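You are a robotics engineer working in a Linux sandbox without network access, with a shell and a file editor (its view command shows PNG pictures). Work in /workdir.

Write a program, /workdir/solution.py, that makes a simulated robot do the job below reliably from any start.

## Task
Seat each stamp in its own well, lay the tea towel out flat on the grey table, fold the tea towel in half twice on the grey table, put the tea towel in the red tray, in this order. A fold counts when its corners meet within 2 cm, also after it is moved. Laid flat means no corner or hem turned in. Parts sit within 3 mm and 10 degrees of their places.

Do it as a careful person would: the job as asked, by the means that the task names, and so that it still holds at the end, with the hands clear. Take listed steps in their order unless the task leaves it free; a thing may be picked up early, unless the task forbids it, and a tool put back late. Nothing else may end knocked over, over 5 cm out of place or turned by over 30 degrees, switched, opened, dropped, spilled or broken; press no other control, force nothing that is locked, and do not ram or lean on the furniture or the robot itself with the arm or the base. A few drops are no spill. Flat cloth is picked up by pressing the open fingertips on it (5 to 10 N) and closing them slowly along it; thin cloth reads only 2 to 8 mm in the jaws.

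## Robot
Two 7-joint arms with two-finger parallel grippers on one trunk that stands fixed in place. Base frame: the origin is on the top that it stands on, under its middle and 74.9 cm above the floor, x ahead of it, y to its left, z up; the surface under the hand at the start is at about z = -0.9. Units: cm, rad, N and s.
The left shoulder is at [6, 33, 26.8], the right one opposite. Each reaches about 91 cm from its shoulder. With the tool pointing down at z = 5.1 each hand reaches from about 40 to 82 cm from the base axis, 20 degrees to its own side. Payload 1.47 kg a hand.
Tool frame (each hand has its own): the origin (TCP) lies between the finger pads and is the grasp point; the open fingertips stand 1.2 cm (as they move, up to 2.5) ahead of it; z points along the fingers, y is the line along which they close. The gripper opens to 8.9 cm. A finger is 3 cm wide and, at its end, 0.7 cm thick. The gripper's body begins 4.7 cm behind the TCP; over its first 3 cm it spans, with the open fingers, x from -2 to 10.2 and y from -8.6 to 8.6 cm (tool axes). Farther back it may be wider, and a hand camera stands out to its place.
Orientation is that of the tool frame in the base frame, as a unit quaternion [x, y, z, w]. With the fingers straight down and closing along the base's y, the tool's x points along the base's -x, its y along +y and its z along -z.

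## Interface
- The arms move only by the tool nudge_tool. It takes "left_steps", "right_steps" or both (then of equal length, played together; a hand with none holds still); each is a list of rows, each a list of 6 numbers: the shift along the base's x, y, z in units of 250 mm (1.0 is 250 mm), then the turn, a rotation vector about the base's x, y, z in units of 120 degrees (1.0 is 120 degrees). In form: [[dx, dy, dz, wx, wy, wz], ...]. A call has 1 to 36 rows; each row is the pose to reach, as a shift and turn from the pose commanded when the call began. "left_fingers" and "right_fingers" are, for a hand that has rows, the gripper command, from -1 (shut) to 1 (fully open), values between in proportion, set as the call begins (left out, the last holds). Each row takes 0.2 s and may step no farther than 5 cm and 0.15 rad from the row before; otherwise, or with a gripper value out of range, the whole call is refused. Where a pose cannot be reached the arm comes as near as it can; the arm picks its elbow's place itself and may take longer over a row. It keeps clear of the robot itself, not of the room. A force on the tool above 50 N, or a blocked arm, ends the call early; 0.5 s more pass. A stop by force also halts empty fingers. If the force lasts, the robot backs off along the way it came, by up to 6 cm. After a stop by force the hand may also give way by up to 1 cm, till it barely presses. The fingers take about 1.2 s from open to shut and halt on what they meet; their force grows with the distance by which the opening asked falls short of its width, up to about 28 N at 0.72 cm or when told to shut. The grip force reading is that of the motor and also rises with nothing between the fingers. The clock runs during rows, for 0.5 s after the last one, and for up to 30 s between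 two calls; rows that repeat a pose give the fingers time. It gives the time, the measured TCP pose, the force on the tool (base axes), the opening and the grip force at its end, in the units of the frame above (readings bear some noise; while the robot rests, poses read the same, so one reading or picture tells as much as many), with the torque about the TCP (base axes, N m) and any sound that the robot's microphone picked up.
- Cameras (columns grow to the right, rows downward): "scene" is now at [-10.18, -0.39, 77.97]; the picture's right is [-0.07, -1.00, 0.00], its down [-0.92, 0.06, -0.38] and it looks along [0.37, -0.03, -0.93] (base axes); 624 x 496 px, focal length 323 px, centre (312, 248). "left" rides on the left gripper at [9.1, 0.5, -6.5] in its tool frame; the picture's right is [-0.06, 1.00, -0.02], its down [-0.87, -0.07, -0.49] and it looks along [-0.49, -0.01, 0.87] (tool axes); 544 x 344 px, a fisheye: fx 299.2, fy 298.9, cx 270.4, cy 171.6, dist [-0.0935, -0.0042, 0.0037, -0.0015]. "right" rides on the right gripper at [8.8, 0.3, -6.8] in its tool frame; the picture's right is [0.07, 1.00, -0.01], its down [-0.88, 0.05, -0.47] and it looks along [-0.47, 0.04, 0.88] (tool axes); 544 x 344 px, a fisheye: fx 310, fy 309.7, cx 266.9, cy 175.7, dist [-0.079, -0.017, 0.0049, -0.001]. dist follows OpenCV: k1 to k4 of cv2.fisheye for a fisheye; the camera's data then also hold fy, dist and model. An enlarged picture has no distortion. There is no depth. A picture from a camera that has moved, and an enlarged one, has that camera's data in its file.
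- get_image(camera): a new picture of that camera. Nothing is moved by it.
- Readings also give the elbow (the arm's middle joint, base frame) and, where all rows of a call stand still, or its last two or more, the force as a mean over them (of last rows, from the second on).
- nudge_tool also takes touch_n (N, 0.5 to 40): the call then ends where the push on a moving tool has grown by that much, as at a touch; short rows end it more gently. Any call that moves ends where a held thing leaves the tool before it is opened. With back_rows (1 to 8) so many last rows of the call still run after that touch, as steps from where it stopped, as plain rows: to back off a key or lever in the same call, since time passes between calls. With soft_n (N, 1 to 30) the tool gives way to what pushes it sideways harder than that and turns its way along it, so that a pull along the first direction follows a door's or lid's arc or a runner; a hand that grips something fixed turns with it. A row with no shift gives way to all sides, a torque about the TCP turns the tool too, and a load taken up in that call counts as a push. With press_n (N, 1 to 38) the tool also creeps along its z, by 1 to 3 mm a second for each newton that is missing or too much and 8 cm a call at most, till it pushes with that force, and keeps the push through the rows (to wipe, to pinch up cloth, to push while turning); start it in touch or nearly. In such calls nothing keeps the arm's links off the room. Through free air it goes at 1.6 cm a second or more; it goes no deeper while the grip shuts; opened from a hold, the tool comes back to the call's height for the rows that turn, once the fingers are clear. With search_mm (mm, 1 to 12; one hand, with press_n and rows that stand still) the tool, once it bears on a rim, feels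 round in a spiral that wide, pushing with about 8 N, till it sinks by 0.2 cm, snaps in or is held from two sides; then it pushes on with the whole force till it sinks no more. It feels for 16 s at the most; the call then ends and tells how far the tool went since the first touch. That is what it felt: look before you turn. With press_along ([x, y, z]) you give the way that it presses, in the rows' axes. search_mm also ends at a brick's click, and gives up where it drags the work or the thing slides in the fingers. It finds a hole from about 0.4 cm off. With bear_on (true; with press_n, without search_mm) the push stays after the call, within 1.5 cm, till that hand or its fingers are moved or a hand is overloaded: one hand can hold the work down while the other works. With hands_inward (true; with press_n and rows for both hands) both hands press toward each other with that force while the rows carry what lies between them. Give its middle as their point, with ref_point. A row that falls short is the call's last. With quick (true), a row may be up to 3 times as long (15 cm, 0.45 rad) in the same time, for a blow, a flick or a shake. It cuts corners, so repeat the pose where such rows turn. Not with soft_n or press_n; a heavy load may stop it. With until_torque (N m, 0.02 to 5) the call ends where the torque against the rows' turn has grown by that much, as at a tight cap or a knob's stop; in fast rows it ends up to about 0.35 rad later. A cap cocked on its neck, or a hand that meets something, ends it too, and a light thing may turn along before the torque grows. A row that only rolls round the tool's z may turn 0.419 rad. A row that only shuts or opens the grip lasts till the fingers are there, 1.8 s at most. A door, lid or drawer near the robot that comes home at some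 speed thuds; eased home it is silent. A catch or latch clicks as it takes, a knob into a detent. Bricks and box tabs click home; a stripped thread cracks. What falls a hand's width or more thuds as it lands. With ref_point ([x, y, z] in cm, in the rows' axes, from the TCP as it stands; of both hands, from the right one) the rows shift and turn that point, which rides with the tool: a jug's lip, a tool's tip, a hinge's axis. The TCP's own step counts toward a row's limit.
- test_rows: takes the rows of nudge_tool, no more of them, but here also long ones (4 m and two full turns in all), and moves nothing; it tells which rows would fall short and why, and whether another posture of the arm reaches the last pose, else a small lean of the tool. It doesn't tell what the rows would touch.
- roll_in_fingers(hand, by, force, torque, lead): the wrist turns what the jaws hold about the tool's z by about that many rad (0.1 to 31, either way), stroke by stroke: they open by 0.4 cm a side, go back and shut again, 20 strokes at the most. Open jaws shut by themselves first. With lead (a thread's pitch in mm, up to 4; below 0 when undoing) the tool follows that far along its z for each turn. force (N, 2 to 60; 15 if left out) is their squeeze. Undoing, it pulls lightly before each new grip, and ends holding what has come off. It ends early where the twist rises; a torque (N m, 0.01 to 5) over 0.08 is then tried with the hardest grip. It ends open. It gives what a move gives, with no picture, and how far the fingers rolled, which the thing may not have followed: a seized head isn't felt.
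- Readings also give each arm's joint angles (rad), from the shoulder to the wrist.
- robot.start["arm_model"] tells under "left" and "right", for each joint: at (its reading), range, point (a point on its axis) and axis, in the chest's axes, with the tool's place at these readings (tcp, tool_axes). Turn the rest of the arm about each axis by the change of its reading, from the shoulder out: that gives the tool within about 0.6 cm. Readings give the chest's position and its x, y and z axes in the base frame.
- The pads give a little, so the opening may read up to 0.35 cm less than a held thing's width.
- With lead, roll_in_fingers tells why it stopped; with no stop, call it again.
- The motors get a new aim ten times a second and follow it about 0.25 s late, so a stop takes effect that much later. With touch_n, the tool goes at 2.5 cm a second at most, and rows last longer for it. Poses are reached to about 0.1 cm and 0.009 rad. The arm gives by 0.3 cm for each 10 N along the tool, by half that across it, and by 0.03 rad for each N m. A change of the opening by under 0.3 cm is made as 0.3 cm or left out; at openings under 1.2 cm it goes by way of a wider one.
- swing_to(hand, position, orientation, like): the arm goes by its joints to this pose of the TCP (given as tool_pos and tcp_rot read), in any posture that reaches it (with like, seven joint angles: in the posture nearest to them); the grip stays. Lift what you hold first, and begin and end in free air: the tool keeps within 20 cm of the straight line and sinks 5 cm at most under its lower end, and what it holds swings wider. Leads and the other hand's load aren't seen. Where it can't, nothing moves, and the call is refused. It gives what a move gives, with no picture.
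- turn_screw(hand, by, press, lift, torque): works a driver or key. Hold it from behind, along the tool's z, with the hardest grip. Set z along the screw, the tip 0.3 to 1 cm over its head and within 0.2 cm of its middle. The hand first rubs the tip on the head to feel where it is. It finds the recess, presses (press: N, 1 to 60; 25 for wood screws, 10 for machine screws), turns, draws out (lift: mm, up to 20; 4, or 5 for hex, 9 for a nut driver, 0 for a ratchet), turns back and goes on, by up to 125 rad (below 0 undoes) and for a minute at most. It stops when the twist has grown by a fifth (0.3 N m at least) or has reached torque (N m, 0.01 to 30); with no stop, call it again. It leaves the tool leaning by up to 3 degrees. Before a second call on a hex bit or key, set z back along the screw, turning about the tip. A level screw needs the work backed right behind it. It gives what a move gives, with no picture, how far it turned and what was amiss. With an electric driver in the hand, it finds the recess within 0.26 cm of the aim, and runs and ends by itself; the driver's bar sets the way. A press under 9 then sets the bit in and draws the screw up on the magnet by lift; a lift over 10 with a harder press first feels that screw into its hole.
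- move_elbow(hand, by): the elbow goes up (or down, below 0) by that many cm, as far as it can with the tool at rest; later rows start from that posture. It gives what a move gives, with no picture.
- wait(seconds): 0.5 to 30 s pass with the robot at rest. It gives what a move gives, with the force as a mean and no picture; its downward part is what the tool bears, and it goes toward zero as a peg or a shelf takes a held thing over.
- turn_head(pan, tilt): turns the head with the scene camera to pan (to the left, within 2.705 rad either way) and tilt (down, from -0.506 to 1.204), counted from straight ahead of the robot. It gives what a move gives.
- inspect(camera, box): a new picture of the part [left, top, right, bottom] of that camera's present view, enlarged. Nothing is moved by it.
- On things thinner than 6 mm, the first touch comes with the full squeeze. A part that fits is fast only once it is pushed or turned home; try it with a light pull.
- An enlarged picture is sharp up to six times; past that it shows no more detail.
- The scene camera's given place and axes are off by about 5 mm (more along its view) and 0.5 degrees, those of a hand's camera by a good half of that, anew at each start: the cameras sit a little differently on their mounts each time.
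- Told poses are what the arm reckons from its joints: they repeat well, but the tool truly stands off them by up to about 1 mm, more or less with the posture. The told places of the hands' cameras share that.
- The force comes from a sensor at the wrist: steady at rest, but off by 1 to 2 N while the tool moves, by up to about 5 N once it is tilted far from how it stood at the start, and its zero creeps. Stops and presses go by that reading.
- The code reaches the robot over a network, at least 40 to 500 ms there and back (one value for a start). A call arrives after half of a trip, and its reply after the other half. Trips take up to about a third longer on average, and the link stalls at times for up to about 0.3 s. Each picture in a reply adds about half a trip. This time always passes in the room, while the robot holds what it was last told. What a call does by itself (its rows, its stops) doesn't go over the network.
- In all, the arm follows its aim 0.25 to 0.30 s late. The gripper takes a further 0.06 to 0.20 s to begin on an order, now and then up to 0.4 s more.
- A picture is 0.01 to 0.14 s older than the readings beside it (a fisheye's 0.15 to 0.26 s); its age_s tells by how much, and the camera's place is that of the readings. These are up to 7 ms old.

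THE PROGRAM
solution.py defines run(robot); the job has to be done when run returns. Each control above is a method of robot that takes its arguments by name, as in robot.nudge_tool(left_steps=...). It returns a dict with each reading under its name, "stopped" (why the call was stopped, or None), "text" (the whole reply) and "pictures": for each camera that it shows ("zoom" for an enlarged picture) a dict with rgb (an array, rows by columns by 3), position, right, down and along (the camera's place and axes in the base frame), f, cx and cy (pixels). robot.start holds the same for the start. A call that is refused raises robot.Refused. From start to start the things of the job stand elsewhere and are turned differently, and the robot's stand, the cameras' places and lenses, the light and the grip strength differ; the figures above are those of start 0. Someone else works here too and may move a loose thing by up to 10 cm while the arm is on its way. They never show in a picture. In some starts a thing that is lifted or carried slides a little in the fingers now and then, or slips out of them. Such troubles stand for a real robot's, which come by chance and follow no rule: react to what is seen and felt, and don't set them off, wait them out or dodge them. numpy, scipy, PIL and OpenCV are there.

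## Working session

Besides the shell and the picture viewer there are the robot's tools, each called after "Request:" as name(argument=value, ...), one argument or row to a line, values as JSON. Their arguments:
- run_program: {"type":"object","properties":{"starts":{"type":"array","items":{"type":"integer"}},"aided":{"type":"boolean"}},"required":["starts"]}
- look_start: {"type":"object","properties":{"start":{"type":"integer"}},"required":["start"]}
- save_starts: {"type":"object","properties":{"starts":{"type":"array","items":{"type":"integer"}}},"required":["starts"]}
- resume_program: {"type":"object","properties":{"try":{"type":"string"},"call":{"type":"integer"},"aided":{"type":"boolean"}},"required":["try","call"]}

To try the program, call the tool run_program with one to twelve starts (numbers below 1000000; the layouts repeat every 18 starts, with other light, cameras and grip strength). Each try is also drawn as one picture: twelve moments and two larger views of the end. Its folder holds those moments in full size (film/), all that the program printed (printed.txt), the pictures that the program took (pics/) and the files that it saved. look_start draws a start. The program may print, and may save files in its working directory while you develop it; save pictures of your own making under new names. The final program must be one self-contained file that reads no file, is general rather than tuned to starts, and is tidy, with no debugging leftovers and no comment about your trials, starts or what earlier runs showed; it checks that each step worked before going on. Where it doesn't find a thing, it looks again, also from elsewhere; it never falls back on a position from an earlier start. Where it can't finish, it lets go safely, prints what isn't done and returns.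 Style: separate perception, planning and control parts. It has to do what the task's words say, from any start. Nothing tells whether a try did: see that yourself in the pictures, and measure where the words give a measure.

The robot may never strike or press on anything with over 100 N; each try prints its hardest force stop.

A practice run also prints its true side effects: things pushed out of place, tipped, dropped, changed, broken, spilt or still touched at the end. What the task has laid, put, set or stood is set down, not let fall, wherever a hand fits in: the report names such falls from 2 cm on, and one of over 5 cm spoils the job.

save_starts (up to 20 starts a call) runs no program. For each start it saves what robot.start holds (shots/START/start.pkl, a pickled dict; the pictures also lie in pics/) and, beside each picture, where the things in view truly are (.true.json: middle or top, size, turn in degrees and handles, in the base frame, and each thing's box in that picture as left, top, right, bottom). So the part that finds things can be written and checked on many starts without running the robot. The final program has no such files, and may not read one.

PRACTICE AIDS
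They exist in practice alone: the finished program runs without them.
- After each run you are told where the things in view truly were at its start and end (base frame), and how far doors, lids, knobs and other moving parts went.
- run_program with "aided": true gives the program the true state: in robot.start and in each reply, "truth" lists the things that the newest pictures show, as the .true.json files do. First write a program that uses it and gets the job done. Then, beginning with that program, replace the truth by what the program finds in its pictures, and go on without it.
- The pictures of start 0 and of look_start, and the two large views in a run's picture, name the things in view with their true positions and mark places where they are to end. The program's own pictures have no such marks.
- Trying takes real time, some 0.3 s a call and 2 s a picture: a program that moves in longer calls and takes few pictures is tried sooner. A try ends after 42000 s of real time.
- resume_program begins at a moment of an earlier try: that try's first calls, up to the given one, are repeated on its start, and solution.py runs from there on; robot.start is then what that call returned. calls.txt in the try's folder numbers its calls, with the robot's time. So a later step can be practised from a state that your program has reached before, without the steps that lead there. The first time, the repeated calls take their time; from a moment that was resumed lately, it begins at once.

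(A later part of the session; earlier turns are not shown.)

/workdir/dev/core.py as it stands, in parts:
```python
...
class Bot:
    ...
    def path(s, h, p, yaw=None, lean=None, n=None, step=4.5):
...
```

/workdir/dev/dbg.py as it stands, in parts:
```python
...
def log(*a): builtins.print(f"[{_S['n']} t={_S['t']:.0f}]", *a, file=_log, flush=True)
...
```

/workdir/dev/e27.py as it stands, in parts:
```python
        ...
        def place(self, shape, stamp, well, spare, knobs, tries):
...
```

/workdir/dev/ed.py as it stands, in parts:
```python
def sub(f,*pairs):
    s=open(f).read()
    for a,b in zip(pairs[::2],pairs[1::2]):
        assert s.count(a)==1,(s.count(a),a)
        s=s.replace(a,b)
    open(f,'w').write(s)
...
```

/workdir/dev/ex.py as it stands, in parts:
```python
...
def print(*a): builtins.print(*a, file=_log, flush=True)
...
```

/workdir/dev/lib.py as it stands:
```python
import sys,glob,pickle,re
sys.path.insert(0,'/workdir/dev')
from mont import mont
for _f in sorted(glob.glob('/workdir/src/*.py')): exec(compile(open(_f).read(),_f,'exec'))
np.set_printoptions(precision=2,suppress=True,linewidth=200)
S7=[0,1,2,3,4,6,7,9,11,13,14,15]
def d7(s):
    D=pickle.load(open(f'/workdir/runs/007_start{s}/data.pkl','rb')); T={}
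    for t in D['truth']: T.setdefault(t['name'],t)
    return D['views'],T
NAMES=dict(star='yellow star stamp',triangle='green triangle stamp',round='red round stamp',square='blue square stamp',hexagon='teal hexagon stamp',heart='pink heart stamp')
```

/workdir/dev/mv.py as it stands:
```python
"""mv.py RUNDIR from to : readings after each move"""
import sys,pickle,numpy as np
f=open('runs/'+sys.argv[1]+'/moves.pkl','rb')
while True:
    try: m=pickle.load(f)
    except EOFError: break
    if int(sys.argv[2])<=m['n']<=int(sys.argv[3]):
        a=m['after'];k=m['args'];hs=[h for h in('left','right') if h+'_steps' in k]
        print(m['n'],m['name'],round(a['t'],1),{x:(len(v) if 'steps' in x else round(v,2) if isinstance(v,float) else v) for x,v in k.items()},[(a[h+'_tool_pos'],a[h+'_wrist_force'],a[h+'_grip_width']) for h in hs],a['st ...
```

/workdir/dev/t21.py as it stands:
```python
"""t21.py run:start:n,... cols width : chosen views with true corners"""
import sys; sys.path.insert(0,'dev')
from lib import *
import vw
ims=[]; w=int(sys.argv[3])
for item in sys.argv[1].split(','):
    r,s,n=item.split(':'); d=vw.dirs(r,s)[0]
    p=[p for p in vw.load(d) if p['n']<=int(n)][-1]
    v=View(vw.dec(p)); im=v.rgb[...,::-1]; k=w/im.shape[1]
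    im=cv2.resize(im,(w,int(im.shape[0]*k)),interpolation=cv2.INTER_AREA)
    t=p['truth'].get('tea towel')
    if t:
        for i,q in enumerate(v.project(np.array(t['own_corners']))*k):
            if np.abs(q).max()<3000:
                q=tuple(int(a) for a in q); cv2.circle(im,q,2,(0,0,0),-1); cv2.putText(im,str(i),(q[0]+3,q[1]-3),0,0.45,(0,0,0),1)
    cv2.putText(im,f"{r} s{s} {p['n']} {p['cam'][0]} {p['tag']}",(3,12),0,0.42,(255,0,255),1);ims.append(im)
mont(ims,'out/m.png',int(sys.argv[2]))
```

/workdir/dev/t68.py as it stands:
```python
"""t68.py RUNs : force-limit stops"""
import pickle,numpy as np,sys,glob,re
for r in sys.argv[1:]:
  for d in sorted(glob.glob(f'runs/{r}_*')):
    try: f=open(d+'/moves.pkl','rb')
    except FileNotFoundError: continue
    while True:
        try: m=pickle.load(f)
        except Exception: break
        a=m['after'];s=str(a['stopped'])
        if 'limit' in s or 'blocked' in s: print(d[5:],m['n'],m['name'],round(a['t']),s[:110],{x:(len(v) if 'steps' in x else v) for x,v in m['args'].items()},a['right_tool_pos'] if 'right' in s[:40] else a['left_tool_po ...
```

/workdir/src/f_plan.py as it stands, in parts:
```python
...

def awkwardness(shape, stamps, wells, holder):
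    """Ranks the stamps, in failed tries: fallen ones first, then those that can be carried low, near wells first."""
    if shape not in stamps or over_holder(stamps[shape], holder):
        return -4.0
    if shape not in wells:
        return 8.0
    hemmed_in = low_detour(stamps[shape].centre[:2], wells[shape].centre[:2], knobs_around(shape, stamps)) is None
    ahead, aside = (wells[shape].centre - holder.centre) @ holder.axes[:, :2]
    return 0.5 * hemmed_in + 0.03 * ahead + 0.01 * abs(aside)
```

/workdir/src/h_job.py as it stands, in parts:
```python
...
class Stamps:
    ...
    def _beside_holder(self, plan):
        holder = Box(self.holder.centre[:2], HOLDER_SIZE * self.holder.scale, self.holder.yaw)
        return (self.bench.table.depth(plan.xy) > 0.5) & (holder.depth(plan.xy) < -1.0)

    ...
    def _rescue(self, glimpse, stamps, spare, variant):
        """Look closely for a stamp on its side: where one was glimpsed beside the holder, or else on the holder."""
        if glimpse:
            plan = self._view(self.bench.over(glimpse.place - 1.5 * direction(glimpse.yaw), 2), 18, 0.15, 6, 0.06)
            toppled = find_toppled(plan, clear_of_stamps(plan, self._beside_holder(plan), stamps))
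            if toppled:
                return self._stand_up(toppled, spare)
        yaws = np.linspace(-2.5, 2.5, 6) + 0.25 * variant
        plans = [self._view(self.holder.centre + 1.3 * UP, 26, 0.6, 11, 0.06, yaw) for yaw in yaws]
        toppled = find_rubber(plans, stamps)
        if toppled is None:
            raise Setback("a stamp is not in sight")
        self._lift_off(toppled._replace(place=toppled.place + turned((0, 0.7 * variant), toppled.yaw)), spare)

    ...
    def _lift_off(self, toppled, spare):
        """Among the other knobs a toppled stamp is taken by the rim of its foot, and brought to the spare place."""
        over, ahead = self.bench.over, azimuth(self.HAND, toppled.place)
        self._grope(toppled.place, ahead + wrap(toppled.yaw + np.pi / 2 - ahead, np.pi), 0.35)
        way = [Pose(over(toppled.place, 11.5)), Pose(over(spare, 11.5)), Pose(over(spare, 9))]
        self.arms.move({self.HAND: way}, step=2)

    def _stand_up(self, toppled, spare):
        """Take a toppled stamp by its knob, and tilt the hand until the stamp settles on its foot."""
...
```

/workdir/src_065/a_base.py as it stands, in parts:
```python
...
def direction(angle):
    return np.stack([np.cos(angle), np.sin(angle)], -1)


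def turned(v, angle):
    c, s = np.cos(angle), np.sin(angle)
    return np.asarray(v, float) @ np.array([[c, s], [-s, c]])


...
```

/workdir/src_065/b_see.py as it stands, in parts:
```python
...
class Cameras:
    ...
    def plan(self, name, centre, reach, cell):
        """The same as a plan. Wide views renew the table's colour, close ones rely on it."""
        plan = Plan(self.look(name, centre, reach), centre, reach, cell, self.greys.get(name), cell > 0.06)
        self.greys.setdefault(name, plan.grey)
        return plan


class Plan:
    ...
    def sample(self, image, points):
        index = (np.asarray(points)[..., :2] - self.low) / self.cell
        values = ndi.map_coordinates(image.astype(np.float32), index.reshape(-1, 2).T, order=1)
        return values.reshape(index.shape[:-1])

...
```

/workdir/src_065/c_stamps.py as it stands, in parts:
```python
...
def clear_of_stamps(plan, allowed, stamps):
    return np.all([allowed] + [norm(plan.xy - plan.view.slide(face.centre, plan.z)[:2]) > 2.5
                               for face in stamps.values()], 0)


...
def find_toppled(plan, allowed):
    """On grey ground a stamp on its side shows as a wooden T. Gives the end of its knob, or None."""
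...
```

Request:
run_program(
  starts=[72,73,74,75,76,77,78,79,80,81,82,83],
  aided=true,
)

```text
start 72: the program ran to its end; ended at 672 s after 380 calls; force stops 0; side effects: none; picture: runs/067_start72/film.png
truly, at the start (base frame, cm): yellow star stamp middle [43.3, -37.0, 1.5], turned -107.0 degrees; green triangle stamp middle [55.4, -27.8, 0.9], turned 21.0 degrees; red round stamp middle [46.7, -48.6, 1.5], turned -44.0 degrees; blue square stamp middle [51.2, -38.5, 1.5], turned 173.0 degrees; teal hexagon stamp middle [43.4, -27.2, 1.2], turned -131.0 degrees; pink heart stamp middle [43.1, -43.0, 1.5], turned -142.0 degrees; tea towel middle [33.8, -5.0, 1.4], its own corners [[20.1, -6.8, -0.8], [34.8, -9.8, -0.8], [43.3, 0.2, -0.8], [29.3, -6.7, 5.5]], 21% lying open; grey table top [21.6, -2.6, -0.9], turned -93.0 degrees; red tray top [43.3, 22.5, -0.5], turned -76.0 degrees; grey project board middle [39.6, -37.8, -0.4], turned 75.0 degrees; wooden stamp holder middle [33.4, -36.2, 0.4], turned 75.0 degrees; red tray middle [43.3, 22.5, 0.6], turned 104.0 degrees
truly, at the end (base frame, cm): yellow star stamp middle [29.4, -40.6, 2.0], turned -140.0 degrees; green triangle stamp middle [30.0, -35.4, 2.0], turned 76.0 degrees; red round stamp middle [31.7, -30.7, 2.0], turned -45.0 degrees; blue square stamp middle [34.2, -41.6, 2.0], turned 166.0 degrees; teal hexagon stamp middle [35.3, -36.8, 2.0], turned -102.0 degrees; pink heart stamp middle [36.5, -31.9, 2.0], turned 76.0 degrees; tea towel middle [33.8, -5.0, 1.4], its own corners [[20.1, -6.8, -0.8], [34.8, -9.8, -0.8], [43.3, 0.2, -0.8], [29.3, -6.7, 5.5]], 21% lying open; grey table top [21.6, -2.6, -0.9], turned -93.0 degrees; red tray top [43.3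, 22.5, -0.5], turned -76.0 degrees; red tray middle [43.3, 22.5, 0.6], turned 104.0 degrees; grey project board middle [39.3, -37.5, -0.4], turned 76.0 degrees; wooden stamp holder middle [32.9, -36.2, 0.4], turned 76.0 degrees
seated

start 73: the program ran to its end; ended at 495 s after 277 calls; force stops 0; side effects: none; picture: runs/067_start73/film.png
truly, at the start (base frame, cm): yellow star stamp middle [42.1, -38.3, 2.0], turned 102.0 degrees; green triangle stamp middle [56.6, -28.7, 1.4], turned -71.0 degrees; red round stamp middle [44.3, -45.3, 2.0], turned 54.0 degrees; blue square stamp middle [47.6, -29.3, 2.0], turned 0.0 degrees; teal hexagon stamp middle [41.4, -30.6, 2.0], turned 18.0 degrees; pink heart stamp middle [54.4, -41.9, 2.0], turned 113.0 degrees; tea towel middle [36.3, 5.9, 1.3], its own corners [[22.9, 2.3, -0.5], [39.0, 1.6, -0.5], [46.1, 12.9, -0.5], [31.4, 5.8, 3.9]], 23% lying open; grey table top [19.7, -2.9, -0.6], turned -90.0 degrees; red tray top [38.5, 32.2, -0.2], turned -90.0 degrees; wooden stamp holder middle [32.7, -39.7, 1.1], turned 102.0 degrees; grey project board middle [39.2, -38.3, -0.1], turned 102.0 degrees
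truly, at the end (base frame, cm): yellow star stamp middle [31.3, -46.1, 3.0], turned 102.0 degrees; green triangle stamp middle [30.4, -40.0, 3.0], turned -17.0 degrees; red round stamp middle [28.9, -34.8, 3.0], turned 44.0 degrees; blue square stamp middle [37.0, -44.8, 3.0], turned 12.0 degrees; teal hexagon stamp middle [35.8, -39.2, 3.0], turned 42.0 degrees; pink heart stamp middle [34.6, -33.6, 3.0], turned 101.0 degrees; tea towel middle [36.3, 5.9, 1.3], its own corners [[22.9, 2.3, -0.5], [39.0, 1.6, -0.5], [46.1, 12.9, -0.5], [31.4, 5.8, 3.9]], 23% lying open; grey table top [19.7, -2.9, -0.6], turned -90.0 degrees; red tray top [38.5, 32.2, -0.2], turned -90.0 degrees; red tray middle [38.5, 32.2, 0.8], turned 90.0 degrees; grey project board middle [39.2, -38.3, -0.1], turned 102.0 degrees; wooden stamp holder middle [33.0, -39.8, 1.1], turned 102.0 degrees
seated

start 74: the program ran to its end; ended at 439 s after 305 calls; force stops 0; side effects: none; picture: runs/067_start74/film.png
truly, at the start (base frame, cm): yellow star stamp middle [49.7, -34.0, 2.2], turned 21.0 degrees; green triangle stamp middle [58.6, -19.7, 1.9], turned 123.0 degrees; red round stamp middle [49.4, -40.4, 2.2], turned -21.0 degrees; blue square stamp middle [57.6, -31.6, 2.2], turned -57.0 degrees; teal hexagon stamp middle [51.3, -19.8, 1.9], turned -162.0 degrees; pink heart stamp middle [59.4, -39.6, 2.2], turned 71.0 degrees; tea towel middle [39.2, 2.0, 1.4], its own corners [[27.4, -6.5, -0.3], [43.1, -2.3, -0.3], [45.6, 11.1, -0.3], [32.5, 9.3, -0.1]], 27% lying open; grey table top [21.4, 0.0, -0.4], turned -84.0 degrees; red tray top [35.9, 33.0, 0.0], turned -75.0 degrees; wooden stamp holder middle [37.9, -35.3, 0.9], turned 105.0 degrees;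 grey project board middle [44.7, -33.5, 0.1], turned 105.0 degrees; red tray middle [35.9, 33.0, 1.0], turned 105.0 degrees
truly, at the end (base frame, cm): yellow star stamp middle [36.1, -41.0, 2.8], turned 32.0 degrees; green triangle stamp middle [34.4, -36.1, 2.8], turned 104.0 degrees; red round stamp middle [33.5, -30.6, 2.8], turned -24.0 degrees; blue square stamp middle [41.5, -39.9, 2.8], turned -75.0 degrees; teal hexagon stamp middle [40.2, -34.5, 2.8], turned -135.0 degrees; pink heart stamp middle [39.0, -29.3, 2.8], turned 103.0 degrees; tea towel middle [39.2, 2.0, 1.4], its own corners [[27.4, -6.5, -0.3], [43.1, -2.3, -0.3], [45.6, 11.1, -0.3], [32.5, 9.3, -0.1]], 27% lying open; grey table top [21.4, 0.0, -0.4], turned -84.0 degrees; red tray top [35.9, 33.0, 0.0], turned -75.0 degrees; grey project board middle [44.4, -33.5, 0.1], turned 104.0 degrees; wooden stamp holder middle [37.6, -35.3, 0.9], turned 104.0 degrees; red tray middle [35.9, 33.0, 1.0], turned 105.0 degrees
seated

start 75: the program ran to its end; ended at 586 s after 366 calls; force stops 0; side effects: none; picture: runs/067_start75/film.png
truly, at the start (base frame, cm): yellow star stamp middle [42.0, -31.4, 2.3], turned 24.0 degrees; green triangle stamp middle [45.5, -36.9, 2.3], turned -91.0 degrees; red round stamp middle [42.4, -50.4, 2.0], turned -88.0 degrees; blue square stamp middle [41.7, -42.7, 2.3], turned 169.0 degrees; teal hexagon stamp middle [51.8, -30.4, 2.3], turned -17.0 degrees; pink heart stamp middle [49.0, -47.4, 2.3], turned 177.0 degrees; tea towel middle [38.0, -3.7, 1.7], its own corners [[25.7, -9.8, -0.1], [41.3, -8.3, -0.1], [44.9, 5.1, -0.1], [31.4, 1.8, 0.3]], 26% lying open; grey table top [17.4, -5.0, -0.2], turned -89.0 degrees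; red tray top [36.5, 29.9, 0.2], turned -86.0 degrees; wooden stamp holder middle [31.7, -38.5, 1.3], turned 89.0 degrees; grey project board middle [38.0, -38.6, 0.3], turned 89.0 degrees
truly, at the end (base frame, cm): yellow star stamp middle [28.6, -44.0, 3.0], turned 17.0 degrees; green triangle stamp middle [29.0, -38.2, 3.0], turned -31.0 degrees; red round stamp middle [28.6, -33.1, 3.0], turned 83.0 degrees; blue square stamp middle [34.0, -44.2, 3.2], turned 179.0 degrees; teal hexagon stamp middle [34.1, -38.7, 3.2], turned -30.0 degrees; pink heart stamp middle [34.2, -33.2, 3.2], turned 89.0 degrees; tea towel middle [38.0, -3.7, 1.7], its own corners [[25.7, -9.8, -0.1], [41.3, -8.3, -0.1], [44.9, 5.1, -0.1], [31.4, 1.8, 0.3]], 26% lying open; grey table top [17.4, -5.0, -0.2], turned -89.0 degrees; red tray top [36.5, 29.9, 0.2], turned -86.0 degrees; red tray middle [36.5, 29.9, 1.3], turned 94.0 degrees; grey project board middle [37.7, -38.8, 0.3], turned 89.0 degrees; wooden stamp holder middle [31.4, -38.7, 1.3], turned 89.0 degrees; dauber middle [42.8, 68.6, 2.5], turned -89.0 degrees
seated

start 76: the program ran to its end; ended at 1119 s after 710 calls; force stops 0; side effects: none; picture: runs/067_start76/film.png
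truly, at the start (base frame, cm): yellow star stamp middle [41.8, -48.9, 1.9], turned 172.0 degrees; green triangle stamp middle [41.2, -27.4, 2.3], turned 42.0 degrees; red round stamp middle [43.4, -41.4, 2.3], turned -165.0 degrees; blue square stamp middle [54.6, -38.5, 2.3], turned -65.0 degrees; teal hexagon stamp middle [54.2, -28.6, 2.3], turned -143.0 degrees; pink heart stamp middle [55.2, -47.7, 1.7], turned -115.0 degrees; tea towel middle [38.8, -6.3, 1.9], its own corners [[24.3, -9.8, 0.0], [41.5, -11.2, 0.0], [48.3, 0.5, 0.0], [35.0, -0.5, 0.1]], 23% lying open; grey table top [22.4, -1.8, -0.1], turned -94.0 degrees; red tray top [41.0, 23.9, 0.3], turned -87.0 degrees; grey project board middle [40.0, -36.9, 0.4], turned 94.0 degrees; wooden stamp holder middle [32.8, -37.4, 1.2], turned 94.0 degrees; red tray middle [41.0, 23.9, 1.4], turned 93.0 degrees
truly, at the end (base frame, cm): yellow star stamp middle [30.9, -42.5, 2.9], turned 166.0 degrees; green triangle stamp middle [30.0, -37.2, 2.9], turned 94.0 degrees; red round stamp middle [30.1, -32.2, 2.9], turned 139.0 degrees; blue square stamp middle [35.9, -41.9, 2.9], turned -86.0 degrees; teal hexagon stamp middle [35.5, -36.9, 2.9], turned -146.0 degrees; pink heart stamp middle [35.3, -31.9, 2.9], turned 94.0 degrees; tea towel middle [38.8, -6.3, 1.9], its own corners [[24.3, -9.8, 0.0], [41.5, -11.2, 0.0], [48.3, 0.5, 0.0], [35.0, -0.5, 0.1]], 23% lying open; grey table top [22.4, -1.8, -0.1], turned -94.0 degrees; red tray top [41.0, 23.9, 0.3], turned -87.0 degrees; red tray middle [41.0, 23.9, 1.4], turned 93.0 degrees; grey project board middle [40.1, -36.8, 0.4], turned 94.0 degrees; wooden stamp holder middle [33.0, -37.1, 1.2], turned 94.0 degrees
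seated

start 77: the program ran to its end; ended at 1213 s after 655 calls; force stops 0; side effects: none; picture: runs/067_start77/film.png
truly, at the start (base frame, cm): yellow star stamp middle [42.9, -33.9, 1.7], turned 98.0 degrees; green triangle stamp middle [46.4, -44.1, 1.7], turned -27.0 degrees; red round stamp middle [44.5, -38.9, 1.7], turned 155.0 degrees; blue square stamp middle [51.3, -44.1, 1.7], turned 30.0 degrees; teal hexagon stamp middle [52.2, -35.2, 1.7], turned 96.0 degrees; pink heart stamp middle [54.3, -46.7, 1.7], turned -57.0 degrees; tea towel middle [31.9, -6.5, 0.9], its own corners [[17.9, -12.1, -0.9], [33.5, -11.4, -0.8], [42.2, 0.8, -0.9], [24.5, -0.9, -0.7]], 26% lying open; grey table top [18.4, -6.3, -0.9], turned -90.0 degrees; red tray top [38.6, 23.5, -0.5], turned -103.0 degrees; grey project board middle [38.4, -41.1, -0.4], turned 105.0 degrees; wooden stamp holder middle [31.3, -43.0, 0.8], turned 105.0 degrees; red tray middle [38.6, 23.5, 0.6], turned 77.0 degrees
truly, at the end (base frame, cm): yellow star stamp middle [29.3, -47.7, 2.4], turned 100.0 degrees; green triangle stamp middle [27.9, -42.2, 2.6], turned 100.0 degrees; red round stamp middle [27.4, -36.4, 2.7], turned 150.0 degrees; blue square stamp middle [35.0, -46.6, 2.4], turned 10.0 degrees; teal hexagon stamp middle [34.0, -40.9, 2.6], turned -80.0 degrees; pink heart stamp middle [33.2, -35.3, 2.8], turned 100.0 degrees; tea towel middle [31.9, -6.5, 0.9], its own corners [[17.9, -12.1, -0.9], [33.5, -11.4, -0.8], [42.2, 0.8, -0.9], [24.5, -0.9, -0.7]], 26% lying open; grey table top [18.4, -6.3, -0.9], turned -90.0 degrees; red tray top [38.6, 23.5, -0.5], turned -103.0 degrees; red tray middle [38.6, 23.5, 0.6], turned 77.0 degrees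; grey project board middle [38.1, -41.9, -0.4], turned 106.0 degrees; wooden stamp holder middle [31.2, -41.4, 0.7], turned 100.0 degrees; dauber middle [44.9, 66.9, 1.7], turned -90.0 degrees
seated

start 78: the program ran to its end; ended at 388 s after 220 calls; force stops 0; side effects: none; picture: runs/067_start78/film.png
truly, at the start (base frame, cm): yellow star stamp middle [47.5, -40.0, 1.9], turned -80.0 degrees; green triangle stamp middle [55.0, -26.3, 1.3], turned 37.0 degrees; red round stamp middle [44.9, -45.6, 1.9], turned 6.0 degrees; blue square stamp middle [44.5, -35.4, 1.9], turned -171.0 degrees; teal hexagon stamp middle [42.0, -25.0, 1.3], turned -167.0 degrees; pink heart stamp middle [54.6, -47.6, 1.3], turned -46.0 degrees; tea towel middle [36.6, 2.1, 1.5], its own corners [[22.9, -2.1, -0.5], [39.3, -3.5, -0.5], [46.2, 9.2, -0.5], [30.8, 5.6, -0.5]], 24% lying open; grey table top [21.7, -0.2, -0.6], turned -93.0 degrees; red tray top [41.6, 27.7, -0.2], turned -78.0 degrees; wooden stamp holder middle [33.4, -35.4, 1.1], turned 80.0 degrees; grey project board middle [39.9, -36.3, 0.0], turned 80.0 degrees; red tray middle [41.6, 27.7, 0.9], turned 102.0 degrees
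truly, at the end (base frame, cm): yellow star stamp middle [29.3, -39.8, 2.9], turned -65.0 degrees; green triangle stamp middle [29.6, -34.7, 2.9], turned 79.0 degrees; red round stamp middle [31.1, -29.7, 2.9], turned 6.0 degrees; blue square stamp middle [34.2, -40.9, 2.9], turned 169.0 degrees; teal hexagon stamp middle [35.1, -35.8, 2.9], turned -160.0 degrees; pink heart stamp middle [36.2, -30.7, 2.9], turned 78.0 degrees; tea towel middle [36.6, 2.1, 1.5], its own corners [[22.9, -2.1, -0.5], [39.3, -3.5, -0.5], [46.2, 9.2, -0.5], [30.8, 5.6, -0.5]], 24% lying open; grey table top [21.7, -0.2, -0.6], turned -93.0 degrees; red tray top [41.6, 27.7, -0.2], turned -78.0 degrees; red tray middle [41.6, 27.7, 0.9], turned 102.0 degrees; grey project board middle [40.2, -36.2, 0.0], turned 80.0 degrees; wooden stamp holder middle [32.7, -35.3, 1.1], turned 79.0 degrees
seated

start 79: the program ran to its end; ended at 761 s after 489 calls; force stops 0; side effects: none; picture: runs/067_start79/film.png
truly, at the start (base frame, cm): yellow star stamp middle [44.3, -30.9, 1.7], turned -177.0 degrees; green triangle stamp middle [55.9, -26.2, 1.0], turned 146.0 degrees; red round stamp middle [43.6, -37.9, 1.7], turned -130.0 degrees; blue square stamp middle [54.2, -35.8, 1.7], turned 77.0 degrees; teal hexagon stamp middle [44.0, -42.8, 1.7], turned 8.0 degrees; pink heart stamp middle [51.0, -41.9, 1.7], turned 76.0 degrees; tea towel middle [31.4, -1.1, 1.5], its own corners [[18.7, -6.5, -0.7], [34.2, -5.1, -0.7], [39.2, 7.2, -0.7], [26.7, 3.7, -0.7]], 20% lying open; grey table top [20.1, -3.5, -0.8], turned -87.0 degrees; red tray top [39.9, 23.5, -0.4], turned -104.0 degrees; wooden stamp holder middle [33.4, -39.0, 0.5], turned 98.0 degrees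; grey project board middle [40.4, -38.0, -0.2], turned 98.0 degrees; red tray middle [39.9, 23.5, 0.6], turned 76.0 degrees
truly, at the end (base frame, cm): yellow star stamp middle [31.3, -44.8, 2.2], turned 170.0 degrees; green triangle stamp middle [30.1, -39.6, 2.2], turned 98.0 degrees; red round stamp middle [29.8, -34.4, 2.2], turned 130.0 degrees; blue square stamp middle [36.4, -43.8, 2.2], turned 98.0 degrees; teal hexagon stamp middle [35.7, -38.9, 2.2], turned 38.0 degrees; pink heart stamp middle [35.1, -33.7, 2.2], turned 98.0 degrees; tea towel middle [31.4, -1.1, 1.5], its own corners [[18.7, -6.5, -0.7], [34.2, -5.1, -0.7], [39.2, 7.2, -0.7], [26.7, 3.7, -0.7]], 20% lying open; grey table top [20.1, -3.5, -0.8], turned -87.0 degrees; red tray top [39.9, 23.5, -0.4], turned -104.0 degrees; red tray middle [39.9, 23.5, 0.6], turned 76.0 degrees; grey project board middle [40.3, -38.2, -0.2], turned 98.0 degrees; wooden stamp holder middle [33.2, -39.2, 0.5], turned 98.0 degrees
seated

start 80: the program ran to its end; ended at 1144 s after 728 calls; force stops 0; side effects: none; picture: runs/067_start80/film.png
truly, at the start (base frame, cm): yellow star stamp middle [42.7, -35.4, 2.4], turned 15.0 degrees; green triangle stamp middle [50.7, -36.9, 2.4], turned -59.0 degrees; red round stamp middle [40.7, -50.2, 2.4], turned 71.0 degrees; blue square stamp middle [52.8, -48.7, 2.4], turned -66.0 degrees; teal hexagon stamp middle [52.9, -41.2, 2.4], turned -31.0 degrees; pink heart stamp middle [42.9, -42.4, 2.4], turned 65.0 degrees; tea towel middle [35.5, -10.5, 1.9], its own corners [[22.3, -14.1, -0.1], [34.6, -16.2, 0.0], [44.3, -2.9, -0.1], [31.0, -3.8, 0.0]], 21% lying open; grey table top [21.2, -6.4, -0.2], turned -93.0 degrees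; red tray top [42.2, 23.5, 0.2], turned -103.0 degrees; wooden stamp holder middle [32.5, -41.5, 1.5], turned 87.0 degrees; grey project board middle [39.6, -41.9, 0.3], turned 87.0 degrees; red tray middle [42.2, 23.5, 1.2], turned 77.0 degrees
truly, at the end (base frame, cm): yellow star stamp middle [29.0, -45.4, 3.4], turned 14.0 degrees; green triangle stamp middle [29.8, -39.4, 3.4], turned -35.0 degrees; red round stamp middle [29.9, -34.2, 3.4], turned 74.0 degrees; blue square stamp middle [34.6, -45.9, 3.4], turned 176.0 degrees; teal hexagon stamp middle [34.9, -40.2, 3.4], turned -95.0 degrees; pink heart stamp middle [35.6, -34.7, 3.4], turned 85.0 degrees; tea towel middle [35.5, -10.5, 1.9], its own corners [[22.3, -14.1, -0.1], [34.6, -16.2, 0.0], [44.3, -2.9, -0.1], [31.0, -3.8, 0.0]], 21% lying open; grey table top [21.2, -6.4, -0.2], turned -93.0 degrees; red tray top [42.2, 23.5, 0.2], turned -103.0 degrees; red tray middle [42.2, 23.5, 1.2], turned 77.0 degrees; grey project board middle [39.7, -41.9, 0.3], turned 87.0 degrees; wooden stamp holder middle [32.2, -40.1, 1.5], turned 85.0 degrees; dauber middle [52.4, 64.9, 2.5], turned -93.0 degrees
seated

start 81: the program ran to its end; ended at 364 s after 227 calls; force stops 0; side effects: none; picture: runs/067_start81/film.png
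truly, at the start (base frame, cm): yellow star stamp middle [48.2, -24.7, 2.1], turned 135.0 degrees; green triangle stamp middle [41.2, -26.3, 2.1], turned -85.0 degrees; red round stamp middle [41.3, -38.6, 2.1], turned -21.0 degrees; blue square stamp middle [48.0, -33.7, 2.1], turned 98.0 degrees; teal hexagon stamp middle [44.2, -20.2, 1.9], turned 154.0 degrees; pink heart stamp middle [51.8, -38.6, 2.1], turned 177.0 degrees; tea towel middle [40.8, 6.3, 1.6], its own corners [[27.7, 0.5, -0.3], [43.6, 2.3, -0.3], [49.1, 14.1, -0.3], [34.0, 6.7, 1.8]], 21% lying open; grey table top [19.3, 3.1, -0.4], turned -90.0 degrees; red tray top [42.4, 31.9, 0.0], turned -87.0 degrees; grey project board middle [38.2, -31.7, 0.2], turned 92.0 degrees; wooden stamp holder middle [31.3, -31.9, 1.0], turned 92.0 degrees; red tray middle [42.4, 31.9, 1.1], turned 93.0 degrees
truly, at the end (base frame, cm): yellow star stamp middle [28.7, -37.1, 2.7], turned 164.0 degrees; green triangle stamp middle [28.9, -31.3, 2.7], turned -29.0 degrees; red round stamp middle [28.4, -26.4, 2.7], turned -20.0 degrees; blue square stamp middle [34.1, -36.8, 2.7], turned 91.0 degrees; teal hexagon stamp middle [33.8, -31.5, 2.7], turned 152.0 degrees; pink heart stamp middle [33.8, -26.3, 2.7], turned 91.0 degrees; tea towel middle [40.8, 6.3, 1.6], its own corners [[27.7, 0.5, -0.3], [43.6, 2.3, -0.3], [49.1, 14.1, -0.3], [34.0, 6.7, 1.8]], 21% lying open; grey table top [19.3, 3.1, -0.4], turned -90.0 degrees; red tray top [42.4, 31.9, 0.0], turned -87.0 degrees; red tray middle [42.4, 31.9, 1.1], turned 93.0 degrees; grey project board middle [38.1, -31.4, 0.2], turned 91.0 degrees; wooden stamp holder middle [31.3, -31.6, 1.0], turned 91.0 degrees
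seated

start 82: the program ran to its end; ended at 667 s after 408 calls; force stops 0; side effects: none; picture: runs/067_start82/film.png
truly, at the start (base frame, cm): yellow star stamp middle [60.6, -44.5, 1.6], turned 72.0 degrees; green triangle stamp middle [60.0, -30.2, 1.6], turned -23.0 degrees; red round stamp middle [51.4, -46.2, 1.6], turned -124.0 degrees; blue square stamp middle [57.8, -39.1, 1.6], turned -34.0 degrees; teal hexagon stamp middle [52.4, -29.2, 1.6], turned -177.0 degrees; pink heart stamp middle [49.3, -36.0, 1.6], turned 121.0 degrees; tea towel middle [38.3, -5.8, 1.1], its own corners [[25.5, -11.7, -0.7], [41.1, -10.2, -0.7], [46.4, 2.0, -0.7], [30.9, -7.3, 2.4]], 23% lying open; grey table top [23.0, -2.7, -0.8], turned -86.0 degrees; red tray top [43.1, 31.4, -0.4], turned -85.0 degrees; wooden stamp holder middle [38.4, -35.7, 0.4], turned 86.0 degrees; grey project board middle [45.7, -36.2, -0.3], turned 86.0 degrees
truly, at the end (base frame, cm): yellow star stamp middle [35.5, -40.8, 2.1], turned 157.0 degrees; green triangle stamp middle [35.6, -35.4, 2.1], turned 85.0 degrees; red round stamp middle [36.6, -30.4, 2.1], turned -126.0 degrees; blue square stamp middle [40.6, -41.1, 2.1], turned -5.0 degrees; teal hexagon stamp middle [41.2, -36.0, 2.1], turned -155.0 degrees; pink heart stamp middle [41.8, -30.9, 2.1], turned 84.0 degrees; tea towel middle [38.3, -5.8, 1.1], its own corners [[25.5, -11.7, -0.7], [41.1, -10.2, -0.7], [46.4, 2.0, -0.7], [30.9, -7.3, 2.4]], 23% lying open; grey table top [23.0, -2.7, -0.8], turned -86.0 degrees; red tray top [43.1, 31.4, -0.4], turned -85.0 degrees; red tray middle [43.1, 31.4, 0.8], turned 95.0 degrees; grey project board middle [45.7, -36.2, -0.3], turned 86.0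 degrees; wooden stamp holder middle [38.7, -35.7, 0.4], turned 85.0 degrees
seated

start 83: the program ran to its end; ended at 487 s after 298 calls; force stops 0; side effects: none; picture: runs/067_start83/film.png
truly, at the start (base frame, cm): yellow star stamp middle [49.7, -28.1, 1.8], turned -87.0 degrees; green triangle stamp middle [57.1, -26.5, 1.2], turned -95.0 degrees; red round stamp middle [53.4, -33.3, 1.8], turned -140.0 degrees; blue square stamp middle [58.0, -39.8, 1.5], turned -6.0 degrees; teal hexagon stamp middle [45.0, -46.0, 1.8], turned -116.0 degrees; pink heart stamp middle [52.8, -46.5, 1.8], turned -138.0 degrees; tea towel middle [40.4, 1.9, 1.1], its own corners [[26.6, -3.9, -0.8], [42.4, -3.5, -0.8], [48.3, 9.5, -0.8], [38.3, 7.2, -0.8]], 24% lying open; grey table top [21.0, -2.4, -0.9], turned -89.0 degrees; red tray top [40.6, 27.5, -0.5], turned -88.0 degrees; grey project board middle [40.6, -37.6, -0.4], turned 97.0 degrees; wooden stamp holder middle [33.3, -38.5, 0.7], turned 97.0 degrees; red tray middle [40.6, 27.5, 0.6], turned 92.0 degrees
truly, at the end (base frame, cm): yellow star stamp middle [31.3, -44.3, 2.7], turned -48.0 degrees; green triangle stamp middle [31.0, -39.2, 2.7], turned -143.0 degrees; red round stamp middle [29.9, -33.0, 2.7], turned -140.0 degrees; blue square stamp middle [37.0, -43.8, 2.5], turned 6.0 degrees; teal hexagon stamp middle [36.4, -38.1, 2.5], turned -144.0 degrees; pink heart stamp middle [35.9, -32.4, 2.5], turned 96.0 degrees; tea towel middle [40.4, 1.9, 1.1], its own corners [[26.6, -3.9, -0.8], [42.4, -3.5, -0.8], [48.3, 9.5, -0.8], [38.3, 7.2, -0.8]], 24% lying open; grey table top [21.0, -2.4, -0.9], turned -89.0 degrees; red tray top [40.6, 27.5, -0.5], turned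 -88.0 degrees; red tray middle [40.6, 27.5, 0.6], turned 92.0 degrees; grey project board middle [40.7, -37.7, -0.4], turned 96.0 degrees; wooden stamp holder middle [33.4, -38.5, 0.7], turned 96.0 degrees
seated
```

```bash
cd /workdir; cat > dev/t69.py <<'E'
"""t69.py RUN : compact stamp history"""
import sys,glob,re
for d in sorted(glob.glob(f'runs/{sys.argv[1]}_*')):
    o=[]
    for l in open(d+'/log.txt'):
        m=re.match(r'\[(\d+) t=\d+\] +(\S+) ?(.*)',l)
        if not m: continue
        n,k,r=m.groups()
        if k=='PICK': o.append(r[:3])
        elif k=='SEAT': o.append('+' if r.startswith('True') else '-')
        elif k=='LETGO': o.append('DROP')
        elif k in('_STAND_UP','_LIFT_OFF'): o.append(k[1:3].lower()+n)
        elif k=='SETBACK' and 'let go' not in r: o.append('!'+n+':'+{'the stamp d':'absent','the stamp h':'moved','the stamp is not in the':'empty','the stamp is al':'seated','the fingers':'met','the right':'elbow','a stamp':'unseen','stopped':'stop'}.get(next((p for p in('the stamp d','the stamp h','the stamp is not in the','the stamp is al','the fingers','the right','a stamp','stopped') if r.startswith(p)),''),r[:25]))
        elif k=='STAMPS': break
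    print(d[14:],' '.join(o))
E
python3 dev/t69.py 067
```

```text
72 tri DROP tri + sta DROP rou DROP rou + hex DROP hex squ - hea + hea squ + hex + hea +
73 tri + rou DROP rou DROP sta DROP sta DROP sta + hex + hea + squ +
74 tri + rou + sta + hex DROP squ DROP squ hea DROP hex + hea + squ DROP squ +
75 tri + rou DROP st120 sta + hex + squ + hea DROP rou DROP !256:absent !272:absent st304 rou DROP rou +
76 tri DROP tri + rou DROP !143:moved !164:absent li221 sta + st303 hex DROP squ + hea DROP st406 !410:empty st445 !449:empty st484 !488:empty st523 !527:empty st561 !565:empty hex + st645 rou + hea +
77 tri DROP st95 !99:empty st133 !137:empty st169 !173:empty rou + sta + st296 hex DROP st355 !360:empty st395 !401:stop st436 st475 hea + squ DROP squ DROP squ squ + tri + hex +
78 tri + sta + rou DROP hex DROP hex + hea + squ +
79 tri + sta + rou DROP rou DROP rou DROP hex + !220:moved hea + squ DROP squ + !321:absent !337:absent li387 !404:absent !414:absent st446 rou +
80 tri + sta + rou DROP hex DROP hex DROP st192 !197:empty st231 !236:empty st269 !274:empty hea + squ DROP st405 !410:empty st452 !457:empty st502 st552 li621 st661 hex + squ +
81 tri DROP tri + rou + sta + hex + squ + hea +
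82 tri DROP st96 rou + sta DROP sta DROP st207 st249 hex DROP hea + squ + hex + tri + sta +
83 tri DROP tri + sta DROP st145 rou + hex + hea DROP squ DROP hea + sta +
```

```bash
cd /workdir; python3 dev/t21.py 067:76:406,067:76:445,067:76:561,067:77:95,067:77:133,067:77:355,067:80:192,067:80:231,067:80:405,067:80:502,067:80:552,067:82:207 4 300 2>&1 | tail -n 3; for a in "76 408 410" "77 97 99" "77 358 360" "80 195 197" "80 408 410"; do set -- $a; python3 dev/mv.py 067_start$1 $2 $3 | cut -c1-125; done; grep -h "_STAND_UP" runs/067_start{76,77,80}/log.txt | cut -c1-100 | head -20
```

```text
408 nudge_tool 624.2 {'right_steps': 20, 'touch_n': 3} [([47.63, -41.51, 2.94], [-0.4, 0.7, 0.3], 3.8)] stopped in row 20 (ri
409 nudge_tool 625.1 {'right_steps': 1} [([47.52, -41.39, 3.02], [-0.2, 0.8, -0.4], 3.8)] 
410 nudge_tool 626.6 {'right_steps': 1, 'right_fingers': -1.0} [([47.6, -41.42, 3.03], [-0.3, 0.6, -0.1], 3.2)] 
97 nudge_tool 163.9 {'right_steps': 20, 'touch_n': 3} [([44.47, -42.01, 6.13], [-0.6, -0.1, 1.2], 3.84)] stopped in row 9 (ri
98 nudge_tool 165.0 {'right_steps': 1} [([44.48, -41.99, 6.22], [0.0, 0.0, -0.3], 3.84)] 
99 nudge_tool 166.7 {'right_steps': 1, 'right_fingers': -1.0} [([44.49, -42.0, 6.22], [0.2, -0.2, -0.4], 0.0)] 
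358 nudge_tool 625.2 {'right_steps': 20, 'touch_n': 3} [([38.12, -37.75, 4.0], [-0.5, 0.2, 0.2], 3.81)] stopped in row 15 (ri
359 nudge_tool 626.3 {'right_steps': 1} [([38.13, -37.77, 4.09], [-0.1, 0.0, -0.7], 3.81)] 
360 nudge_tool 628.8 {'right_steps': 1, 'right_fingers': -1.0} [([38.44, -37.94, 4.65], [-1.1, -0.1, 1.6], 0.0)] stopped in r
195 nudge_tool 286.6 {'right_steps': 20, 'touch_n': 3} [([40.85, -40.57, 6.81], [0.2, 0.1, 1.1], 3.78)] stopped in row 9 (rig
196 nudge_tool 287.5 {'right_steps': 1} [([40.85, -40.57, 6.88], [0.0, -0.1, 0.1], 3.78)] 
197 nudge_tool 288.9 {'right_steps': 1, 'right_fingers': -1.0} [([40.87, -40.57, 6.89], [-0.1, -0.1, 0.2], 0.0)] 
408 nudge_tool 595.4 {'right_steps': 20, 'touch_n': 3} [([40.95, -40.6, 4.66], [0.1, 0.0, 1.0], 3.84)] stopped in row 15 (rig
409 nudge_tool 596.2 {'right_steps': 1} [([40.91, -40.59, 4.76], [0.2, -0.2, 0.0], 3.84)] 
410 nudge_tool 598.4 {'right_steps': 1, 'right_fingers': -1.0} [([41.14, -40.67, 5.28], [0.2, -0.3, 0.3], 0.0)] stopped in ro
[303 t=454] _STAND_UP 3.3 [ 44.02 -31.84] 2.99
[406 t=616] _STAND_UP 2.8 [ 47.62 -41.46] 1.82
[445 t=675] _STAND_UP 2.8 [ 47.67 -41.45] 1.82
[484 t=733] _STAND_UP 2.8 [ 47.65 -41.4 ] 1.82
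[523 t=793] _STAND_UP 2.8 [ 47.38 -41.52] 1.95
[561 t=852] _STAND_UP 2.8 [ 47.62 -41.46] 1.82
[645 t=975] _STAND_UP 2.9 [ 47.64 -41.52] 1.82
[95 t=159] _STAND_UP 3.1 [ 44.54 -42.03] 0.26
[133 t=220] _STAND_UP 3.0 [ 44.54 -41.97] 0.26
[169 t=279] _STAND_UP 3.1 [ 44.54 -41.97] 0.26
[296 t=508] _STAND_UP 3.0 [ 44.54 -42.03] 0.26
[355 t=615] _STAND_UP 2.2 [ 38.08 -37.72] 2.47
[395 t=686] _STAND_UP 2.6 [ 38.22 -37.62] 2.47
[436 t=759] _STAND_UP 1.9 [ 42.24 -37.82] 0.26
[475 t=835] _STAND_UP 2.7 [ 42.63 -32.2 ] 3.12
[192 t=279] _STAND_UP 2.9 [ 40.81 -40.6 ] -2.12
[231 t=334] _STAND_UP 2.9 [ 40.77 -40.6 ] -2.12
[269 t=389] _STAND_UP 2.9 [ 40.87 -40.66] -2.12
[405 t=586] _STAND_UP 2.8 [ 40.88 -40.62] -2.12
[452 t=657] _STAND_UP 2.9 [ 40.93 -40.68] -2.12
```

View /workdir/out/m.png

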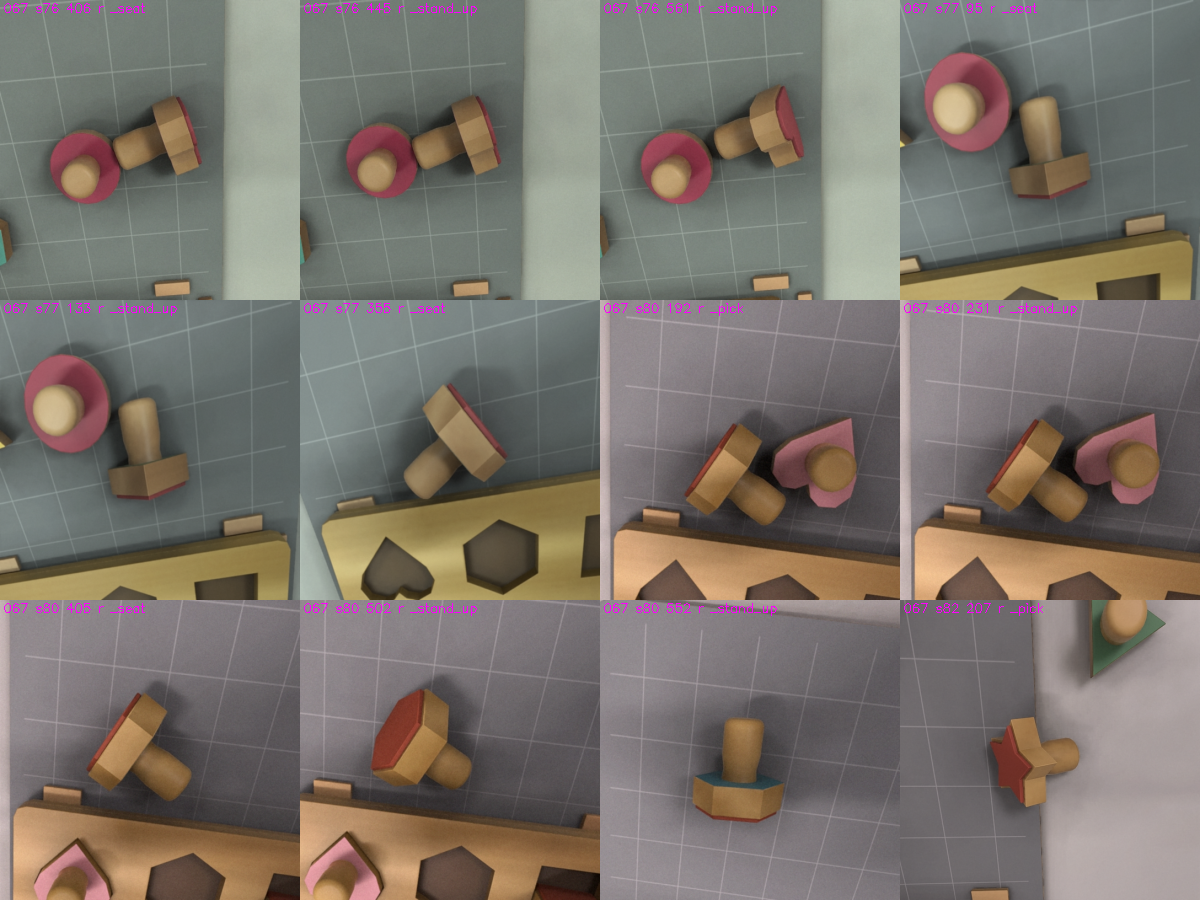

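```bash
cd /workdir; grep -n "def sample" -A6 src/b_see.py; python3 - <<'E'
import sys; sys.path.insert(0,'dev')
from ed import sub,between
sub('src/f_plan.py','''def awkwardness(''','''def knob_lies_free(plan, free, toppled):
    """Whether there is room for a finger on either side of a toppled stamp's knob."""
    fingers = [(along, aside) for along in (-1.2, 0.0, 1.2) for aside in (-2.2, 0.0, 2.2)]
    return plan.sample(free, toppled.place + turned(fingers, toppled.yaw)).min() > 0.5


def awkwardness(''')
sub('src/h_job.py','''            toppled = find_toppled(plan, clear_of_stamps(plan, self._beside_holder(plan), stamps))
            if toppled:
                return self._stand_up(toppled, spare)
''','''            free = clear_of_stamps(plan, self._beside_holder(plan), stamps)
            toppled = find_toppled(plan, free)
            if toppled and (variant == 0 or knob_lies_free(plan, free, toppled)):
                return self._stand_up(toppled, spare)
            if toppled:
                return self._lift_off(toppled._replace(place=toppled.place - 2.5 * direction(toppled.yaw)), spare)
''','"""Among the other knobs a toppled stamp is taken by the rim of its foot, and brought to the spare place."""','"""A toppled stamp that is hemmed in is taken by the rim of its foot, and brought to the spare place."""')
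E
python3 dev/lint.py; sh dev/b.sh dev/full.py dev/e28.py; grep -h LETGO runs/067_start{76,77,80}/log.txt | cut -c1-60
```

```text
115:    def sample(self, image, points):
116-        index = (np.asarray(points)[..., :2] - self.low) / self.cell
117-        values = ndi.map_coordinates(image.astype(np.float32), index.reshape(-1, 2).T, order=1)
118-        return values.reshape(index.shape[:-1])
119-
120-    def grown(self, mask, by):
121-        """The mask widened by that many cm, or narrowed if below 0."""
unused ['_', '__init__']
undefined {'trouble', 'refusal'}
long 0 lines 2290
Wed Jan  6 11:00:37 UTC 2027
[64 t=99] LETGO [ 35.79 -32.56   7.71]
[120 t=184] LETGO [ 29.8  -32.46   7.6 ]
[331 t=511] LETGO [ 43.02 -33.44   7.62]
[374 t=576] LETGO [ 48.93 -45.58   7.61]
[63 t=110] LETGO [ 39.05 -44.24   7.56]
[323 t=569] LETGO [ 43.21 -38.76   7.61]
[529 t=955] LETGO [ 43.3  -45.83   7.55]
[548 t=987] LETGO [ 37.11 -47.05   7.58]
[109 t=165] LETGO [ 29.97 -35.64   8.29]
[131 t=196] LETGO [ 36.62 -40.71   8.35]
[161 t=240] LETGO [ 43.62 -37.95   8.27]
[362 t=527] LETGO [ 36.76 -47.4    8.3 ]
```

Request:
resume_program(
  try="067_start80",
  call=161,
)

```text
start 80: the program ran to its end; ended at 698 s after 303 calls; force stops 0; side effects: none; picture: runs/068_start80/film.png
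truly, at the start (base frame, cm): yellow star stamp middle [42.7, -35.4, 2.4], turned 15.0 degrees; green triangle stamp middle [50.7, -36.9, 2.4], turned -59.0 degrees; red round stamp middle [40.7, -50.2, 2.4], turned 71.0 degrees; blue square stamp middle [52.8, -48.7, 2.4], turned -66.0 degrees; teal hexagon stamp middle [52.9, -41.2, 2.4], turned -31.0 degrees; pink heart stamp middle [42.9, -42.4, 2.4], turned 65.0 degrees; tea towel middle [35.5, -10.5, 1.9], its own corners [[22.3, -14.1, -0.1], [34.6, -16.2, 0.0], [44.3, -2.9, -0.1], [31.0, -3.8, 0.0]], 21% lying open; grey table top [21.2, -6.4, -0.2], turned -93.0 degrees; red tray top [42.2, 23.5, 0.2], turned -103.0 degrees; wooden stamp holder middle [32.5, -41.5, 1.5], turned 87.0 degrees; grey project board middle [39.6, -41.9, 0.3], turned 87.0 degrees; red tray middle [42.2, 23.5, 1.2], turned 77.0 degrees
truly, at the end (base frame, cm): yellow star stamp middle [29.7, -46.7, 3.4], turned 14.0 degrees; green triangle stamp middle [30.4, -40.8, 3.4], turned -34.0 degrees; red round stamp middle [30.4, -35.6, 3.4], turned 75.0 degrees; blue square stamp middle [35.3, -47.3, 3.4], turned -93.0 degrees; teal hexagon stamp middle [35.6, -41.7, 3.4], turned -154.0 degrees; pink heart stamp middle [36.2, -36.0, 3.4], turned 86.0 degrees; tea towel middle [35.5, -10.5, 1.9], its own corners [[22.3, -14.1, -0.1], [34.6, -16.2, 0.0], [44.3, -2.9, -0.1], [31.0, -3.8, 0.0]], 21% lying open; grey table top [21.2, -6.4, -0.2], turned -93.0 degrees; red tray top [42.2, 23.5, 0.2], turned -103.0 degrees; red tray middle [42.2, 23.5, 1.2], turned 77.0 degrees; grey project board middle [39.7, -41.9, 0.3], turned 87.0 degrees; wooden stamp holder middle [32.9, -41.4, 1.5], turned 86.0 degrees; dauber middle [52.4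, 64.9, 2.5], turned -93.0 degrees
```

Request:
resume_program(
  try="067_start77",
  call=323,
)

```text
start 77: the program ran to its end; ended at 1121 s after 291 calls; force stops 0; side effects: none; picture: runs/069_start77/film.png
truly, at the start (base frame, cm): yellow star stamp middle [42.9, -33.9, 1.7], turned 98.0 degrees; green triangle stamp middle [46.4, -44.1, 1.7], turned -27.0 degrees; red round stamp middle [44.5, -38.9, 1.7], turned 155.0 degrees; blue square stamp middle [51.3, -44.1, 1.7], turned 30.0 degrees; teal hexagon stamp middle [52.2, -35.2, 1.7], turned 96.0 degrees; pink heart stamp middle [54.3, -46.7, 1.7], turned -57.0 degrees; tea towel middle [31.9, -6.5, 0.9], its own corners [[17.9, -12.1, -0.9], [33.5, -11.4, -0.8], [42.2, 0.8, -0.9], [24.5, -0.9, -0.7]], 26% lying open; grey table top [18.4, -6.3, -0.9], turned -90.0 degrees; red tray top [38.6, 23.5, -0.5], turned -103.0 degrees; grey project board middle [38.4, -41.1, -0.4], turned 105.0 degrees; wooden stamp holder middle [31.3, -43.0, 0.8], turned 105.0 degrees; red tray middle [38.6, 23.5, 0.6], turned 77.0 degrees
truly, at the end (base frame, cm): yellow star stamp middle [29.7, -49.0, 2.7], turned 102.0 degrees; green triangle stamp middle [28.1, -43.4, 2.7], turned 101.0 degrees; red round stamp middle [27.5, -37.8, 2.7], turned 151.0 degrees; blue square stamp middle [35.4, -47.8, 2.7], turned 11.0 degrees; teal hexagon stamp middle [34.2, -42.3, 2.7], turned -19.0 degrees; pink heart stamp middle [33.2, -36.6, 2.7], turned 101.0 degrees; tea towel middle [31.9, -6.5, 0.9], its own corners [[17.9, -12.1, -0.9], [33.5, -11.4, -0.8], [42.2, 0.8, -0.9], [24.5, -0.9, -0.7]], 26% lying open; grey table top [18.4, -6.3, -0.9], turned -90.0 degrees; red tray top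 [38.6, 23.5, -0.5], turned -103.0 degrees; red tray middle [38.6, 23.5, 0.6], turned 77.0 degrees; grey project board middle [38.5, -41.1, -0.4], turned 105.0 degrees; wooden stamp holder middle [31.5, -42.8, 0.8], turned 101.0 degrees; dauber middle [44.9, 66.9, 1.7], turned -90.0 degrees
```

```bash
cd /workdir; python3 dev/t69.py 068; python3 dev/t69.py 069; python3 dev/t68.py 067 068 069 | cut -c1-200
```

```text
80 st80 !85:empty li119 squ + hea + !209:absent !228:absent st260 hex +
77 st79 !84:empty li137 st177 tri + hea + squ + hex +
```

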